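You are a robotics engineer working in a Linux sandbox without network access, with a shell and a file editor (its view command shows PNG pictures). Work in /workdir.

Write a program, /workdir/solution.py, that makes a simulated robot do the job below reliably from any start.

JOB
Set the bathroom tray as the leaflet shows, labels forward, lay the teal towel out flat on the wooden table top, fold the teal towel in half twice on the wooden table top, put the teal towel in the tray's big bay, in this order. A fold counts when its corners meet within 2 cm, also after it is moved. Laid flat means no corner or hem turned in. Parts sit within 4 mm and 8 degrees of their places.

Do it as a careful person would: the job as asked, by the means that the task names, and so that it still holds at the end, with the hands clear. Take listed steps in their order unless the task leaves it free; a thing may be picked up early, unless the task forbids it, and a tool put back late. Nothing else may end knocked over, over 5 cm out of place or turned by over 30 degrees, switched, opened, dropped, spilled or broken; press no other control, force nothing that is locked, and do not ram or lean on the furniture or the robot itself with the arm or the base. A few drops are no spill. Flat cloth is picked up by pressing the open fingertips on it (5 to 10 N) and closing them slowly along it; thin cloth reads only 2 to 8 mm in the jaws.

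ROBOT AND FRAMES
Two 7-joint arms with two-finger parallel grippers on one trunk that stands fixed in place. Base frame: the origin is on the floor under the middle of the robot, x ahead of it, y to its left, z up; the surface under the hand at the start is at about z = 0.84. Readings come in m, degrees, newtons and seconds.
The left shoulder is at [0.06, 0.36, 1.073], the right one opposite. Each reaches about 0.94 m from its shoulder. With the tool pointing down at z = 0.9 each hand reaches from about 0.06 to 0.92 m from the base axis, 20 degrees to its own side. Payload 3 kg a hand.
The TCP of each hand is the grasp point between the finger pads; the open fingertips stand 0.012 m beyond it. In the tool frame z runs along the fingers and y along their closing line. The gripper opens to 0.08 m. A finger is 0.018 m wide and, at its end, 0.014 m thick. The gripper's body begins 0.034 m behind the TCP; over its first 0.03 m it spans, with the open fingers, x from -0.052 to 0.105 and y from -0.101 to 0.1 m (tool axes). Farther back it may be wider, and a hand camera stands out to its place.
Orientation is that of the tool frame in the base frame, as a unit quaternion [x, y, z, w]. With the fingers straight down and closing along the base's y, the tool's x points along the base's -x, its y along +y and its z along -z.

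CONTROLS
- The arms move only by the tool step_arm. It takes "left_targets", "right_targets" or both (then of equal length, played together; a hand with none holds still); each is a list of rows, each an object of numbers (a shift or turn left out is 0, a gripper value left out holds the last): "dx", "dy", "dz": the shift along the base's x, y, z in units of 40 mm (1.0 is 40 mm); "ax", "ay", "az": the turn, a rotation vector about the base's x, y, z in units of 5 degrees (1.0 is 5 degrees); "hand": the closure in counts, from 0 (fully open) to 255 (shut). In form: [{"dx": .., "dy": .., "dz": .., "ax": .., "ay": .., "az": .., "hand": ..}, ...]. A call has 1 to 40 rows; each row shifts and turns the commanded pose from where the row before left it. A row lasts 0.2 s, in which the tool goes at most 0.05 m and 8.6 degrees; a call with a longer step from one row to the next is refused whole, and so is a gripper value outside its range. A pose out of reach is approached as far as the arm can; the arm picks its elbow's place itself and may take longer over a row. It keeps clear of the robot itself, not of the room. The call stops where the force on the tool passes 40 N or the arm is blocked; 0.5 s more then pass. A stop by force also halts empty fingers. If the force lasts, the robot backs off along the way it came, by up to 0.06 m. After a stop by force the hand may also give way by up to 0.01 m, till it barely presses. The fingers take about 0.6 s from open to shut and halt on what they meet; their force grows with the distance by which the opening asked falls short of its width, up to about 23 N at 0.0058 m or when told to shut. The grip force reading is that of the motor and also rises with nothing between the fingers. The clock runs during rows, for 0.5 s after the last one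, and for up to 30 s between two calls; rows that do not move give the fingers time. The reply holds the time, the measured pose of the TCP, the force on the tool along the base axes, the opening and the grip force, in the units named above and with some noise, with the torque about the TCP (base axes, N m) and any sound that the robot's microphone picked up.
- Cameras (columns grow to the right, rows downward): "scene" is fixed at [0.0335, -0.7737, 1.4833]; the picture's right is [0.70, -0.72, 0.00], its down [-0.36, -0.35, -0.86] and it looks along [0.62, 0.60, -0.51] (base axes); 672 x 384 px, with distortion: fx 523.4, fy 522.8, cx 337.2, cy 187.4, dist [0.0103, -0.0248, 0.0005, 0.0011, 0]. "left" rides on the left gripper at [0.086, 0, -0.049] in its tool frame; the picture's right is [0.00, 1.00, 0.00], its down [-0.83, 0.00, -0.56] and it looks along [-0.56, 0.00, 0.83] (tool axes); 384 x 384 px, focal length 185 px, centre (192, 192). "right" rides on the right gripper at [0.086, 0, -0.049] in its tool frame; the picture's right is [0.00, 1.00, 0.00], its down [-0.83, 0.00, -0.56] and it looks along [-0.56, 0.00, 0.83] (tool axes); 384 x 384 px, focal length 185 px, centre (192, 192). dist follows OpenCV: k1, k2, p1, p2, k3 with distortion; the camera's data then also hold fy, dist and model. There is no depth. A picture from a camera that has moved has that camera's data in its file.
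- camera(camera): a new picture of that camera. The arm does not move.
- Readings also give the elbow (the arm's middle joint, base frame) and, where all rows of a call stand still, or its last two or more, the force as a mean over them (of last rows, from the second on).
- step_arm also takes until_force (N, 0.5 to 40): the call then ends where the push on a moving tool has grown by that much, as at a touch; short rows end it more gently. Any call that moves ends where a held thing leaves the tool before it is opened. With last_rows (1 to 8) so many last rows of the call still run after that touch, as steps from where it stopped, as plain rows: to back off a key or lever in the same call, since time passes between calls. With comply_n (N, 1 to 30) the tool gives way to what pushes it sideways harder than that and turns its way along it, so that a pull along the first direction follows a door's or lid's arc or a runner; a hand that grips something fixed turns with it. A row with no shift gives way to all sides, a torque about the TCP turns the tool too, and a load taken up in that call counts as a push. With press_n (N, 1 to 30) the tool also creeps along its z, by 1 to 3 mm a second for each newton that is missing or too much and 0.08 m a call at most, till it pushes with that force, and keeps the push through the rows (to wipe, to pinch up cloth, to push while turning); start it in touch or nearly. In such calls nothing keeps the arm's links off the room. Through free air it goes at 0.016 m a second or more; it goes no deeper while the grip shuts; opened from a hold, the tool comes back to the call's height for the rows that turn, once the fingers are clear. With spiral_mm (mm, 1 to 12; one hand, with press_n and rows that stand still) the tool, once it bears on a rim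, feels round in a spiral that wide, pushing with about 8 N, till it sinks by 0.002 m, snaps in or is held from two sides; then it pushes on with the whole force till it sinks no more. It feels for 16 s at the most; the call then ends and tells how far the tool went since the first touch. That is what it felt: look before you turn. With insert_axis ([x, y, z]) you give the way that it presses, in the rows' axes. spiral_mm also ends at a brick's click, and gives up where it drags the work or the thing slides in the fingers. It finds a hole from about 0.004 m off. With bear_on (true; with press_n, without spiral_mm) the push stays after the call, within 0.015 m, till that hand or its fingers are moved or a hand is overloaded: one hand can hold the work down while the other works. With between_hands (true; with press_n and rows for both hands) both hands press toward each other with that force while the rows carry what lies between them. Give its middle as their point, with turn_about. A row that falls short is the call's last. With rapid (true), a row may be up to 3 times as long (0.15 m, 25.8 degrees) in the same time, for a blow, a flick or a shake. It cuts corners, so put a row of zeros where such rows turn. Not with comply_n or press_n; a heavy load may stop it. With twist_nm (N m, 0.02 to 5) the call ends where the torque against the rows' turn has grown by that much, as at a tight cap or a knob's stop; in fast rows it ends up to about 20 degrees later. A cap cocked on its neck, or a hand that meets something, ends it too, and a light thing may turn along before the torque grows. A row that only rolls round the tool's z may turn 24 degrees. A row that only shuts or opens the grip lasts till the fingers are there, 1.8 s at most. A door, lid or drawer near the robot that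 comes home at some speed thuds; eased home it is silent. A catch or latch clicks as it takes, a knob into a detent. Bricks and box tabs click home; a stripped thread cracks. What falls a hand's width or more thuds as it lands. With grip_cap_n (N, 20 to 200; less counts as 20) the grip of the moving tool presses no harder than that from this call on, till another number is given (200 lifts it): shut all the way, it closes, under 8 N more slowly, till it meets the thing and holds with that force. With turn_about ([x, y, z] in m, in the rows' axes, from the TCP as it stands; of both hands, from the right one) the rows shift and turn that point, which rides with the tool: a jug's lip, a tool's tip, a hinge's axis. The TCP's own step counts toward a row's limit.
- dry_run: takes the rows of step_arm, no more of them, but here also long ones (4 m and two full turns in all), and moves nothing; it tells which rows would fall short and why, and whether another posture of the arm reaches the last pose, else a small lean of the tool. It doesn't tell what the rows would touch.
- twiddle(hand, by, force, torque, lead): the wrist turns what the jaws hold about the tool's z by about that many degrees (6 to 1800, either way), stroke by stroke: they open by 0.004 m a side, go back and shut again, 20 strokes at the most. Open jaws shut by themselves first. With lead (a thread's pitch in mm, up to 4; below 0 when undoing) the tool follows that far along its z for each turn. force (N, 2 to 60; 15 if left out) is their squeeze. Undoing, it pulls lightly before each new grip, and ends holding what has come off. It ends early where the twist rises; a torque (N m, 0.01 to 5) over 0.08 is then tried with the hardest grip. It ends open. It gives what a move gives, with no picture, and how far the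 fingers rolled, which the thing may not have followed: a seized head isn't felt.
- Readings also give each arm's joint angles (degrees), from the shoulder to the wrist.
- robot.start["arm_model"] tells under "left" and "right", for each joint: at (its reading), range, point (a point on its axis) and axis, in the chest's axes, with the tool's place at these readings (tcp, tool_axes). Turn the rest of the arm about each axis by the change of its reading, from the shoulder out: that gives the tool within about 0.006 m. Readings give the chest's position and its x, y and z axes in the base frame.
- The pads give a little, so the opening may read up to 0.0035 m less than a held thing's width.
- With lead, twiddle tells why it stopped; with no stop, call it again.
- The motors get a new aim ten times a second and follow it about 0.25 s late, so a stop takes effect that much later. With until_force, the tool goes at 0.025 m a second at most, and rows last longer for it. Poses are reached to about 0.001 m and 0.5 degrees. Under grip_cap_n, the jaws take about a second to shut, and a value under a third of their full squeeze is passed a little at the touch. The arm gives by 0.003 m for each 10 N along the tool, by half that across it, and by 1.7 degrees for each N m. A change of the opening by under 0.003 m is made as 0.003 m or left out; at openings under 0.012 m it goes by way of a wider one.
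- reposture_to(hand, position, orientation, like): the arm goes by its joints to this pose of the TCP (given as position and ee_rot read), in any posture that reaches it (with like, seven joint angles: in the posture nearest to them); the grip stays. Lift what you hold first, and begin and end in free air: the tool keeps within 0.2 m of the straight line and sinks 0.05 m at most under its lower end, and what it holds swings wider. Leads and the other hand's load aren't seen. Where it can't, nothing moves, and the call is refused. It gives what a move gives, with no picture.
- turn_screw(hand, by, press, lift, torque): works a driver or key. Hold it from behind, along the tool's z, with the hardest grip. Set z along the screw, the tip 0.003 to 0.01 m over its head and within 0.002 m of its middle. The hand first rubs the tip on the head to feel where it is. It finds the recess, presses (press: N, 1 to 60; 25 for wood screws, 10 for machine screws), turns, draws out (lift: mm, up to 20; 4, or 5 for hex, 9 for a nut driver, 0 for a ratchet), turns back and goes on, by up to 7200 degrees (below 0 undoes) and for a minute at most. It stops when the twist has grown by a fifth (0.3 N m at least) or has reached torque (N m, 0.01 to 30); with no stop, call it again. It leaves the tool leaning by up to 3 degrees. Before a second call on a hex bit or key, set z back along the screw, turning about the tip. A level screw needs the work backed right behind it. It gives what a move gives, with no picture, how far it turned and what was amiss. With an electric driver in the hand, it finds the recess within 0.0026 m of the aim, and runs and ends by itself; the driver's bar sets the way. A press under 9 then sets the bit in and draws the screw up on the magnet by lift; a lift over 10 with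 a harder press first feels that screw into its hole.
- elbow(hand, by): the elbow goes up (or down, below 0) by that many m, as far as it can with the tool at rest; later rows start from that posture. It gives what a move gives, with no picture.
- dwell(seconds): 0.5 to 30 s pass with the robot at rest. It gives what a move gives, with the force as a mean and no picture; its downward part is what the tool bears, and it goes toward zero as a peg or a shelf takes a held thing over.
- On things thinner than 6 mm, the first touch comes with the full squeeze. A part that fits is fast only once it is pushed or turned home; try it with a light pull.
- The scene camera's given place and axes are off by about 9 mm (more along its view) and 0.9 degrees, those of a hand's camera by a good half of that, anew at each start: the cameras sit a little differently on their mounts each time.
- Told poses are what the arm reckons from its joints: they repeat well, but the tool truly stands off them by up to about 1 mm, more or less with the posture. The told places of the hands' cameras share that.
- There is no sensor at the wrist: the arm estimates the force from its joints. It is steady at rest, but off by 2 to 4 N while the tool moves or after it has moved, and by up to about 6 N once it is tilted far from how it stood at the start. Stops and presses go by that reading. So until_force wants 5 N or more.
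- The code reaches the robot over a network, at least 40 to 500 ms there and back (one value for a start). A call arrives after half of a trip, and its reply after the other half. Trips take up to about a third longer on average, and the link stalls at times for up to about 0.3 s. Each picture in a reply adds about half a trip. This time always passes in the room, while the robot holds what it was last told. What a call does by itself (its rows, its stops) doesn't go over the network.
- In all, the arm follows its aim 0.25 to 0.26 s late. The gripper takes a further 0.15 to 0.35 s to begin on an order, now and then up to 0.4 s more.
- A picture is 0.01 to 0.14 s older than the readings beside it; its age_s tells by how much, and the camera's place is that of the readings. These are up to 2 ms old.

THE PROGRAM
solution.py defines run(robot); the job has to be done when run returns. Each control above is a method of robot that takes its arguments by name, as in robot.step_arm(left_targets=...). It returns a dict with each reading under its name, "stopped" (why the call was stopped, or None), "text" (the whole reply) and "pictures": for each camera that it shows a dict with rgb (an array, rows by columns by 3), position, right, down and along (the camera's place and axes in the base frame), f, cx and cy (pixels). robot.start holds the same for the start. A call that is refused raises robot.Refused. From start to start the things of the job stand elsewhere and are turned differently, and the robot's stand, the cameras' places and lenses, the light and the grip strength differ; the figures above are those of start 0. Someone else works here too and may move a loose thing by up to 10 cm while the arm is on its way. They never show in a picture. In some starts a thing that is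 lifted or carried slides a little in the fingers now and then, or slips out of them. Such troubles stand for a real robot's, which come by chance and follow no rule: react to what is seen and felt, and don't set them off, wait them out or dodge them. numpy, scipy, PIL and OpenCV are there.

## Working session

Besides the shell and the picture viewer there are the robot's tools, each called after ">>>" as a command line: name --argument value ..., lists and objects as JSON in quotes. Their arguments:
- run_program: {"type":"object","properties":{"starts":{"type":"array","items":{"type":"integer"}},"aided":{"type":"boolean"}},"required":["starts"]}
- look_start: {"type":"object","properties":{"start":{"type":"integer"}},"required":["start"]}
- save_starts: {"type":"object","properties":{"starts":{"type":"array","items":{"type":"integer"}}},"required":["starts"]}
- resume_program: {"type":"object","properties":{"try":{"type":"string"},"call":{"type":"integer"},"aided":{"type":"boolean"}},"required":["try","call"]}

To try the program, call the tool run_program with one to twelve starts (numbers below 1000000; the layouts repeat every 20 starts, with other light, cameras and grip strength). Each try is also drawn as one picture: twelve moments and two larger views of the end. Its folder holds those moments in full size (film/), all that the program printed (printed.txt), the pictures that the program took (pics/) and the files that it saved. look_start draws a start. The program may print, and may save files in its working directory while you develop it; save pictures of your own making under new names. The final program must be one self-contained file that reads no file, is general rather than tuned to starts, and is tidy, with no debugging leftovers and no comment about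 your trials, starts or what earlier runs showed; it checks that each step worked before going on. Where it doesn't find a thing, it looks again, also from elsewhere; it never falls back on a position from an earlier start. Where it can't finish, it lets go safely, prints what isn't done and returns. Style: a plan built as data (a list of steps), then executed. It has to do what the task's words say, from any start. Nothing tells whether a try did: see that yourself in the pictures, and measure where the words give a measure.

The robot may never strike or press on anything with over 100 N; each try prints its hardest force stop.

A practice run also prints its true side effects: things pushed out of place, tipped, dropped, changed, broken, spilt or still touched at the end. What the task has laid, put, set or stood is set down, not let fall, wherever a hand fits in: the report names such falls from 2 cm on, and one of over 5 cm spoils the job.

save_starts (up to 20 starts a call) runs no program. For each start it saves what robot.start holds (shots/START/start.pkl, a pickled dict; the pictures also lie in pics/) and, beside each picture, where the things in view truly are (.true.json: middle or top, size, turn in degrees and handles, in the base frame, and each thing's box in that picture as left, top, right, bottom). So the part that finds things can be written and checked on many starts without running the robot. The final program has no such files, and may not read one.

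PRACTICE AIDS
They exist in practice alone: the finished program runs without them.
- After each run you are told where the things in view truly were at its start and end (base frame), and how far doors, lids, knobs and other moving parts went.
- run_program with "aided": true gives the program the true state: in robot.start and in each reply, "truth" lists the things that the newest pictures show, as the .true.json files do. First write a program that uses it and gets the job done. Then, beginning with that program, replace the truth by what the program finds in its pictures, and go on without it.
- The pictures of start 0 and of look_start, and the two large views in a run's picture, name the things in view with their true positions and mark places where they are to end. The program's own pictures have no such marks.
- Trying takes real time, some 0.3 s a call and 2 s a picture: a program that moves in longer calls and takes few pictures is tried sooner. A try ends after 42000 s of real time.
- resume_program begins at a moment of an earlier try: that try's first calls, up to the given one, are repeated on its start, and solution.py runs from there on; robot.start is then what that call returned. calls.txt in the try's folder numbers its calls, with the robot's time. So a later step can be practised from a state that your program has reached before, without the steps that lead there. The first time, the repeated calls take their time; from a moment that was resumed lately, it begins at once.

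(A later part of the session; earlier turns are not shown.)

```bash
cd /workdir && cmp solution.py dev/final_072.py && echo same; wc -l solution.py; python3 -m py_compile solution.py && echo compiles; grep -n -i -E "open\(|pickle|truth|imwrite|debug|np\.load|start[0-9]|trial|earlier run" solution.py | head -20; ls; ls dev
```

```text
same
2149 solution.py
compiles
1931:    def drag_open(self):
2012:                    self.drag_open()
__pycache__
dev
dev_bak_0430
dev_bak_1200
dev_bak_1320
dev_bak_1515
dev_bak_1800
dev_bak_2330
pics
runs
shots
solution.py
start0
v
cloth.py
core.py
crop.py
dbg.py
dbgt.py
dbgw.py
e1.py
e10.py
e11.py
e12.py
e13.py
e14.py
e15.py
e16.py
e17.py
e18.py
e19.py
e2.py
e20.py
e21.py
e22.py
e23.py
e24.py
e25.py
e26.py
e27.py
e28.py
e29.py
e3.py
e30.py
e31.py
e32.py
e33.py
e34.py
e35.py
e36.py
e4.py
e5.py
e6.py
e7.py
e8.py
e9.py
final_066.py
final_072.py
find.py
fit_held.py
full.py
last.sh
lg.sh
lib0.py
main.py
mk.sh
mkb.sh
mkfinal.sh
mkfull.sh
mock.py
mocktray.py
multi.sh
pv.py
rect.py
room.py
rp.py
see.py
show.py
st.py
st1.py
st2.py
st3.py
st4.py
st5.py
st6.py
t_askew.py
t_c1.py
t_cal.py
t_cornerA.py
t_dish.py
t_e2.py
t_expo.py
t_f1.py
t_flat.py
t_heap.py
t_held.py
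t_home.py
t_label.py
t_label2.py
t_light.py
t_like.py
t_loc.py
t_mug.py
t_ov.py
t_pairs.py
t_plan.py
t_rec.py
t_rp.py
t_rp2.py
t_rp3.py
t_soap.py
t_strip.py
t_surv.py
t_survey.py
t_tip.py
t_turn.py
tl.sh
towel.py
tq.sh
tray.py
ts.sh
tv.py
tv2.py
tw0.py
var.py
view_points.txt
vt.py
```

```bash
cd /workdir && sed -n 1,420p solution.py
```

```text
import itertools
import math
from dataclasses import dataclass
from functools import partial
from typing import Callable

import cv2
import numpy as np
from scipy import ndimage, optimize
from scipy.sparse import csgraph
from scipy.spatial.transform import Rotation

HANDS = ("left", "right")
SHOULDER = {"left": np.array([0.06, 0.36, 1.073]), "right": np.array([0.06, -0.36, 1.073])}
SIDE = {"left": 1.0, "right": -1.0}
TOOL_DOWN = np.diag([-1.0, 1.0, -1.0])
TABLE = 0.84
FINGERTIP = 0.012
WRIST_NEAR, WRIST_REACH = 0.183, 0.705
ELBOW_UP = [-26.0, -45.0, 0.0, 142.0, 0.0, 83.0, -36.0]
ELBOW_OUT = [25.0, -57.0, -35.0, 141.0, -27.0, 92.0, -6.0]
ELBOW_WIDE = [25.0, -15.0, -55.0, 132.0, -10.0, 57.0, -150.0]


class Setback(Exception):
    """A step did not work out; it may be tried again."""


def other_than(hand):
    return HANDS[hand == "left"]


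def unit(v):
    v = np.asarray(v, float)
    return v / max(np.linalg.norm(v), 1e-12)


def heading(v):
    return math.degrees(math.atan2(v[1], v[0]))


def towards(degrees):
    return np.array([math.cos(math.radians(degrees)), math.sin(math.radians(degrees))])


def left_of(v):
    return np.array([-v[1], v[0]])


def wrap(angle, period=360.0):
    return (angle + period / 2) % period - period / 2


def turned(v, degrees):
    """The plane vector or vectors v, turned about the origin."""
    c, s = towards(degrees)
    return np.asarray(v, float) @ np.array([[c, s], [-s, c]])


def pose(xy, z, yaw, lean=(0.0, 0.0)):
    """A tool pose: the TCP, the way its camera faces, and the way and degrees its fingers lean."""
    return np.array([xy[0], xy[1], z, yaw, lean[0], lean[1]], float)


def shifted(p, dx=0.0, dy=0.0, dz=0.0):
    return p + np.array([dx, dy, dz, 0, 0, 0])


def leaning(lean):
    """The turn that swings the lower end of an upright thing this way, by so many degrees."""
    return Rotation.from_rotvec([lean[1], -lean[0], 0.0], degrees=True).as_matrix()


def tool_axes(p):
    return leaning(p[4:]) @ Rotation.from_euler("z", p[3], degrees=True).as_matrix() @ TOOL_DOWN


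def pose_of(place, axes, about):
    """The pose of a tool with these axes, with its yaw within half a turn of the given one."""
    lean = unit(axes[:2, 2]) * math.degrees(math.acos(np.clip(-axes[2, 2], -1, 1)))
    return pose(place, place[2], about + wrap(heading(leaning(-lean) @ -axes[:, 0]) - about), lean)


def bearing(hand, xy):
    return heading(np.asarray(xy[:2]) - SHOULDER[hand][:2])


def wrist_angles(hand, p):
    """About what the last two joints read at this pose with the elbow up: the wrist's bend, and its turn (-209 to 119)."""
    axes = tool_axes(p)
    along, centre = axes[:, 2], p[:3] - 0.207 * axes[:, 2] - SHOULDER[hand]
    forearm, outward = np.r_[unit(centre[:2]), 0.0], np.zeros(3)
    for _ in range(5):
        outward = unit(outward + unit(forearm - forearm @ along * along))
        wrist = centre - 0.088 * outward
        span = np.linalg.norm(wrist)
        slope = math.asin(wrist[2] / span) - math.acos(min((span ** 2 + 0.0476) / (0.7856 * span), 1.0)) - 0.2116
        forearm = np.r_[unit(wrist[:2]) * math.cos(slope), math.sin(slope)]
    upright = SIDE[hand] * (p[3] - bearing(hand, p))
    turn = SIDE[hand] * heading(-outward @ axes)
    return math.degrees(math.acos(forearm @ along)), upright + wrap(turn - upright)


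def easy_yaw(hand, xy, yaw, period=360.0):
    """The equivalent of the yaw that is nearest to the middle of the wrist's range."""
    middle = bearing(hand, xy) - 45.0 * SIDE[hand]
    return middle + wrap(yaw - middle, period)


def wrist_distance(hand, p):
    along = tool_axes(p)[:, 2]
    v = p[:3] - 0.207 * along - SHOULDER[hand]
    axial = v @ along
    return math.hypot(math.sqrt(max(v @ v - axial * axial, 0.0)) - 0.088, axial)


def in_reach(hand, p):
    """The pose, leaning away from the shoulder as far as is needed to reach it."""
    p = p.copy()
    for _ in range(70):
        if wrist_distance(hand, p) <= WRIST_REACH:
            break
        p[4:] += towards(bearing(hand, p))
    return p


def counts(opening):
    return float(np.clip(255.0 * (1.0 - opening / 0.08), 0.0, 255.0))


class Arms:
    """Moves the two arms along straight lines between poses and keeps the newest readings."""

    def __init__(self, robot):
        self.robot = robot
        self.now = robot.start

    def call(self, control, **arguments):
        try:
            reply = getattr(self.robot, control)(**arguments)
        except self.robot.Refused as refusal:
            raise Setback(f"{control} was refused: {refusal}") from refusal
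        if "left_position" in reply:
            self.now = reply
        return reply

    def axes(self, hand):
        return Rotation.from_quat(self.now[hand + "_ee_rot"]).as_matrix()

    def pose(self, hand):
        place = self.now[hand + "_position"]
        return pose_of(place, self.axes(hand), bearing(hand, place) + SIDE[hand] * self.now[hand + "_joint angles"][6])

    def width(self, hand):
        return self.now[hand + "_width"]

    def move(self, paths, step=0.045, turn=8.0, opening=None, rest=0, **options):
        """Takes each hand through its list of poses; the hands pass their poses together."""
        paths = {h: [self.pose(h)] + list(np.atleast_2d(path)) for h, path in paths.items()}
        rows = {h: [] for h in paths}
        for leg in range(1, len(next(iter(paths.values())))):
            spans = [path[leg] - path[leg - 1] for path in paths.values()]
            need = max(max(np.linalg.norm(s[:3]) / step, np.linalg.norm(s[3:]) / turn) for s in spans)
            for hand, path in paths.items():
                stops = np.linspace(path[leg - 1], path[leg], max(1, math.ceil(need - 1e-6)) + 1)
                rows[hand] += [self.row(a, b) for a, b in zip(stops, stops[1:])]
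        for hand_rows in rows.values():
            hand_rows += [{} for _ in range(rest)]
            if opening is not None:
                hand_rows[0]["hand"] = counts(opening)
        if step > 0.05 or turn > 8.3:
            options["rapid"] = True
        return self.play(rows, **options)

    def travel(self, paths, **options):
        """A brisk move through free air."""
        return self.move(paths, step=0.08, turn=20.0, **options)

    @staticmethod
    def row(a, b):
        turn = Rotation.from_matrix(tool_axes(b) @ tool_axes(a).T).as_rotvec(degrees=True)
        values = np.r_[(b[:3] - a[:3]) / 0.04, turn / 5.0]
        return {key: float(v) for key, v in zip(("dx", "dy", "dz", "ax", "ay", "az"), values)}

    def play(self, rows, **options):
        for first in range(0, len(next(iter(rows.values()))), 40):
            reply = self.call("step_arm", **{h + "_targets": r[first:first + 40] for h, r in rows.items()}, **options)
            if reply["stopped"]:
                if "left the tool" in reply["stopped"] or "until_force" not in options:
                    raise Setback(reply["stopped"])
                break
        return reply

    def touch(self, paths, force, step=0.004):
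        """Moves slowly till the push on the hand has grown by the force; tells whether it did."""
        return bool(self.move(paths, step=step, until_force=force)["stopped"])

    def straighten(self, hand, posture):
        """With the hand in free air, brings its arm near to this posture where the elbow has wandered."""
        if abs(self.now[hand + "_joint angles"][0] - posture[0]) > 25.0:
            self.call("reposture_to", hand=hand, position=list(self.now[hand + "_position"]),
                      orientation=list(self.now[hand + "_ee_rot"]), like=posture)

    def grip(self, hands, openings, **options):
        """Takes the fingers through these openings with the arms at rest."""
        return self.play({h: [{"hand": counts(o)} for o in np.atleast_1d(openings)] for h in hands}, **options)

    def miss(self, hand, goal):
        """How far the hand stands from the pose: in m and in degrees."""
        turn = Rotation.from_matrix(tool_axes(goal) @ self.axes(hand).T).magnitude()
        return np.linalg.norm(self.pose(hand)[:3] - goal[:3]), math.degrees(turn)

    def check(self, hand, goal):
        distance, angle = self.miss(hand, goal)
        if distance > 0.008 or angle > 4.0:
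            raise Setback(f"the {hand} hand fell short of its goal")


def disc(radius, corners=32):
    angles = np.arange(corners) * 2 * np.pi / corners
    return radius * np.c_[np.cos(angles), np.sin(angles)]


def slab(length, width, rounding=0.002):
    """The outline of a rectangle with rounded corners."""
    arc = turned(disc(rounding, 16), 11.25)
    return arc + np.sign(arc) * [length / 2 - rounding, width / 2 - rounding]


def solid(*levels):
    """The corners of a convex body that has these outlines at these heights."""
    return np.vstack([np.c_[outline, np.full(len(outline), z)] for outline, z in levels])


def is_askew(place):
    return len(place) > 4


def placed(points, place):
    """The points of a thing that stands at this place: x, y, z, its turn and, if it is askew, its lean."""
    points = np.c_[turned(points[:, :2], place[3]), points[:, 2]]
    return (points @ leaning(place[4:]).T if is_askew(place) else points) + place[:3]


def ramp(values, low, high):
    return np.clip((values - low) / (high - low), 0.0, 1.0)


TABLE_TONES = np.array([0.12, -0.26, 5.15])

# How surely a pixel has a colour, by its redness, blueness and brightness against the table's wood.
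COLOURS = {
    "orange": lambda red, blue, light: ramp(red, 0.08, 0.18) * np.maximum(
        ramp(blue, -0.35, -0.75) * ramp(light, -1.5, -1.0), ramp(blue, 0.05, -0.05) * ramp(light, -0.3, -0.1)),
    "green": lambda red, blue, light: ramp(red, -0.2, -0.55) * ramp(blue, 0.1, -0.05),
    "pink": lambda red, blue, light: ramp(red - 0.25 * blue, -0.05, 0.08) * ramp(blue, 0.08, 0.26) * ramp(light, -1.7, -1.2),
    "blue": lambda red, blue, light: ramp(blue, 0.3, 0.55) * ramp(red, 0.2, 0.05),
    "yellow": lambda red, blue, light: ramp(blue + 3 * red, -0.12, -0.4) * ramp(red, -0.3, -0.15) * ramp(blue, -0.08, -0.25) * ramp(light, -1.3, -0.8),
    "white": lambda red, blue, light: ramp(blue - red, 0.1, 0.3) * ramp(abs(red + 0.08), 0.2, 0.1) * ramp(blue, 0.45, 0.35) * ramp(light, -0.9, -0.3),
    "label": lambda red, blue, light: ramp(blue, -0.02, 0.12) * ramp(abs(red + 0.05), 0.25, 0.12) * ramp(light, -1.9, -1.4),
    "teal": lambda red, blue, light: ramp(red, -0.15, -0.55) * ramp(blue, -0.15, 0.0) * ramp(blue, 0.5, 0.4),
    "wood": lambda red, blue, light: ramp(abs(red), 0.14, 0.08) * ramp(blue, 0.16, 0.1) * ramp(blue, -0.4, -0.3) * ramp(light, -1.1, -0.8),
    "brown": lambda red, blue, light: ramp(red + 0.4 * blue, 0.05, 0.18) * ramp(light, -0.1, -0.4),
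}


class View:
    """A picture of a hand's camera, with the pose of that hand and the error of the camera's mount."""

    def __init__(self, picture, tcp, tool, opening, mount):
        self.rgb = picture["rgb"].astype(np.float32)
        self.focal = picture["f"]
        self.centre = np.array([picture["cx"], picture["cy"]]) - 0.5
        self.told_origin = np.array(picture["position"], float)
        self.told_axes = np.array([picture["right"], picture["down"], picture["along"]], float).T
        self.tcp, self.tool = np.array(tcp, float), tool
        self.set_mount(mount)
        self.opening = opening
        self.free = ~self.hand_mask(opening)
        logs = np.log(cv2.GaussianBlur(self.rgb, (0, 0), 0.6) + 4.0)
        tones = np.dstack([logs[..., 0] - logs[..., 1], logs[..., 2] - logs[..., 1], logs[..., 1]])
        wood = self.free & np.all(np.abs(tones - TABLE_TONES) < [0.1, 0.16, 0.6], 2)
        table = np.median(tones[wood], 0) if wood.sum() > 2000 else TABLE_TONES
        gain = np.clip(TABLE_TONES[1] / table[1], 0.85, 1.4)
        self.tones = (tones - table) * [gain, gain, 1.0]
        # Where strong light has burnt out the green but not the blue, a thing is yellower than it shows.
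        self.tones[..., 1] -= 0.3 * ramp(self.rgb[..., 1], 247.0, 254.0) * ramp(self.rgb[..., 2], 225.0, 205.0)
        smooth = np.where(self.free[..., None], cv2.GaussianBlur(np.sqrt(self.rgb), (0, 0), 0.6), np.float32("nan"))
        self.slopes = [cv2.Sobel(smooth, -1, *order, scale=1 / 8) for order in ((1, 0), (0, 1))]

    def colour(self, *names):
        """How surely each pixel has one of these colours; not a number where the hand hides it."""
        sure = np.max([COLOURS[name](*np.moveaxis(self.tones, 2, 0)) for name in names], 0)
        return np.where(self.free, sure, np.nan)

    def set_mount(self, mount):
        self.origin = self.told_origin + self.told_axes @ mount[:3]
        self.axes = self.told_axes @ Rotation.from_rotvec(mount[3:]).as_matrix()

    def pixels(self, points):
        local = (points - self.origin) @ self.axes
        return self.centre + self.focal * local[..., :2] / np.maximum(local[..., 2:], 1e-3)

    def mask(self, *solids):
        covered = np.zeros(self.rgb.shape[:2], np.uint8)
        for corners in solids:
            hull = cv2.convexHull(np.clip(self.pixels(corners), -1e4, 1e4).astype(np.float32))
            cv2.fillConvexPoly(covered, np.round(hull * 16).astype(np.int32), 1, shift=4)
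        return covered > 0

    def hand_mask(self, opening):
        tip = slab(0.024, 0.021) + [0.0, opening / 2 + 0.007]
        root = slab(0.030, 0.026) + [0.0, opening / 2 + 0.020]
        fingers = [solid((tip, 0.014), (tip, -0.010)), solid((tip, 0.0), (root, -0.020), (root, -0.036))]
        parts = fingers + [f * [1, -1, 1] for f in fingers] + [solid((slab(0.05, 0.22), -0.030), (slab(0.05, 0.22), -0.07))]
        return self.mask(*(self.tcp + part @ self.tool.T for part in parts))

    def sample(self, image, pixels):
        """The image at these pixels; not a number outside it."""
        pixels = np.asarray(pixels, np.float32)
        return cv2.remap(image.astype(np.float32), pixels[..., 0], pixels[..., 1], cv2.INTER_LINEAR,
                         borderValue=(math.nan,) * 3)

    def outline(self, solids, spacing=3.0):
        """Points of the solids that lie on their joint silhouette, and its outward normals in the picture."""
        flats = [self.pixels(corners).astype(np.float32) for corners in solids]
        hulls = [cv2.convexHull(flat, returnPoints=False)[:, 0] for flat in flats]
        points, normals = [], []
        for corners, flat, hull in zip(solids, flats, hulls):
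            sides = flat[np.roll(hull, -1)] - flat[hull]
            lengths = np.maximum(np.linalg.norm(sides, axis=1), 1e-6)
            ends = np.cumsum(lengths)
            stops = np.linspace(0.0, ends[-1], int(np.clip(ends[-1] / spacing, 12, 300)), endpoint=False)
            k = np.searchsorted(ends, stops)
            share = (1.0 - (ends[k] - stops) / lengths[k])[:, None]
            near, far = hull[k], np.roll(hull, -1)[k]
            depth = np.maximum((corners - self.origin) @ self.axes[:, 2], 1e-3)[:, None]
            share = share * depth[near] / (share * depth[near] + (1 - share) * depth[far])
            spots = corners[near] * (1 - share) + corners[far] * share
            bare = np.ones(len(spots), bool)
            for other, other_hull in zip(flats, hulls):
                if other is not flat:
                    bare &= [cv2.pointPolygonTest(other[other_hull], tuple(p), True) < -1.0 for p in self.pixels(spots)]
            points.append(spots[bare])
            normals.append((sides[k][:, ::-1] * [1, -1] / lengths[k, None])[bare])
        return np.vstack(points), np.vstack(normals)

    def edges(self, image, points, normals, reach):
        """Near each point, the pixel where the image falls most steeply along the normal, and that fall."""
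        steps = np.arange(-reach - 1.5, reach + 1.6, 0.5)
        start = self.pixels(points)
        line = start[:, None] + steps[:, None] * normals[:, None]
        aside = normals[:, None, ::-1] * [1, -1]
        profile = sum(self.sample(image, line + k * aside) for k in (-1, 0, 1)) / 3
        fall = profile[:, :-4] - profile[:, 4:]
        seen = np.isfinite(fall).all(1)
        fall = np.nan_to_num(fall)
        best = np.argmax(fall[:, 1:-1] * (1.0 - 0.3 * (steps[3:-3] / reach) ** 2), 1) + 1
        before, peak, after = (fall[np.arange(len(best)), best + k] for k in (-1, 0, 1))
        nudge = np.clip(0.5 * (after - before) / np.maximum(2 * peak - before - after, 1e-6), -1, 1)
        return start + (steps[best + 2] + 0.5 * nudge)[:, None] * normals, np.where(seen, np.maximum(peak, 0.0), 0.0), seen


TRAY_OUTLINE = slab(0.28, 0.30, 0.008)
BAY_OUTLINE = slab(0.264, 0.192) + [0.0, -0.046]
TRAY_FLOOR, STRIP_TOP, TRAY_RIM = 0.006, 0.0275, 0.030
STRIP_Y = 0.0985
HOLES = ((0.110, 0.017), (0.068, 0.017), (0.026, 0.017), (-0.028, 0.028))
CAP, LABEL_BAND, LABEL_HALF_ARC = disc(0.011), (0.0303, 0.0677), 68
BOTTLE_TINTS = {"orange": (0.6, -1.0), "green": (-1.2, -0.4), "pink": (1.8, 0.8)}
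RIM_WEIGHT = {"orange": 0.5, "green": 0.7, "pink": 0.7, "blue": 0.5, "yellow": 1.5, "white": 0.5}
PAD_SIDE, PAD_TIP = 0.0091, 0.0092


@dataclass(frozen=True, eq=False)
class Part:
    """A part of the set. A bottle's turn is the way that its label faces."""
    name: str
    kind: str
    colour: str
    size: tuple  # length, width and height
    face: float  # the height at which its top edge shows
    grip: float  # the height of the TCP over its foot when it is held
    seat: tuple  # its place in the tray's frame, as the leaflet shows it
    sink: float  # how deep it goes into its seat

    @property
    def outline(self):
        return disc(self.size[0] / 2) if self.kind != "bar" else slab(*self.size[:2], 0.007)

    @property
    def height(self):
        return self.size[2]

    @property
    def is_tall(self):
        return self.height > 0.05

    @property
    def top(self):
        """The height of the middle of its upper side."""
        return 0.0105 if self is DISH else self.height

    @property
    def held(self):
        """Its width between the fingers."""
        return 0.022 if self.kind == "bottle" else self.size[1]

    @property
    def opening(self):
        return self.held + (0.018 if self.is_tall else 0.014)

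    def offsets(self, step):
        """The yaws against its turn at which the fingers can close on it."""
        return range(0, 360, 180 if self.kind == "bar" else step)

    def solids(self, place, lowest=0.0):
        levels = [((self.outline, lowest), (self.outline, self.height))]
        if self.kind == "bottle":
            levels = [((self.outline, lowest), (self.outline, 0.071), (CAP, 0.077)), ((CAP, 0.077), (CAP, self.face))]
```

```bash
cd /workdir && ls -ld --time-style=full-iso runs/07[0-2]* | head -50
```

```text
drwxr-xr-x 4 agent agent 4096 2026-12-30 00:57:16.452122241 +0000 runs/070_start2005
drwxr-xr-x 4 agent agent 4096 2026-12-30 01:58:43.063956680 +0000 runs/071_start1205
drwxr-xr-x 4 agent agent 4096 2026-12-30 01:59:51.603953602 +0000 runs/071_start1207
drwxr-xr-x 4 agent agent 4096 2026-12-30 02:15:22.507911796 +0000 runs/071_start1208
drwxr-xr-x 4 agent agent 4096 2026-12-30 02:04:35.403940856 +0000 runs/071_start1210
drwxr-xr-x 4 agent agent 4096 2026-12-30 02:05:50.927937465 +0000 runs/071_start1212
drwxr-xr-x 4 agent agent 4096 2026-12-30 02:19:02.811901902 +0000 runs/071_start1213
drwxr-xr-x 4 agent agent 4096 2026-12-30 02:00:18.615952389 +0000 runs/071_start1214
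drwxr-xr-x 4 agent agent 4096 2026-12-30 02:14:57.579912915 +0000 runs/071_start1215
drwxr-xr-x 4 agent agent 4096 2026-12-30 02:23:58.135888639 +0000 runs/071_start1216
drwxr-xr-x 4 agent agent 4096 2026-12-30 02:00:38.515951495 +0000 runs/071_start1217
drwxr-xr-x 4 agent agent 4096 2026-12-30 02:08:01.979931579 +0000 runs/071_start1218
drwxr-xr-x 4 agent agent 4096 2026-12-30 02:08:49.447929448 +0000 runs/071_start1219
drwxr-xr-x 4 agent agent 4096 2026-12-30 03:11:30.035760564 +0000 runs/072_start2012
drwxr-xr-x 4 agent agent 4096 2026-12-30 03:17:44.583743743 +0000 runs/072_start2013
drwxr-xr-x 4 agent agent 4096 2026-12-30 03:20:27.999736404 +0000 runs/072_start2014
drwxr-xr-x 4 agent agent 4096 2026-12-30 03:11:35.515760318 +0000 runs/072_start2015
drwxr-xr-x 4 agent agent 4096 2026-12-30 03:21:20.615734042 +0000 runs/072_start2016
drwxr-xr-x 4 agent agent 4096 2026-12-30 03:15:13.511750528 +0000 runs/072_start2017
drwxr-xr-x 4 agent agent 4096 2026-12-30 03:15:25.239750001 +0000 runs/072_start2018
drwxr-xr-x 4 agent agent 4096 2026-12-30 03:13:37.751754828 +0000 runs/072_start2019
drwxr-xr-x 4 agent agent 4096 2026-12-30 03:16:28.131747177 +0000 runs/072_start2020
drwxr-xr-x 4 agent agent 4096 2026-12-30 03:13:50.939754236 +0000 runs/072_start2021
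drwxr-xr-x 4 agent agent 4096 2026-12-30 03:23:38.455727851 +0000 runs/072_start2022
drwxr-xr-x 4 agent agent 4096 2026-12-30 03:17:02.071745652 +0000 runs/072_start2023
```

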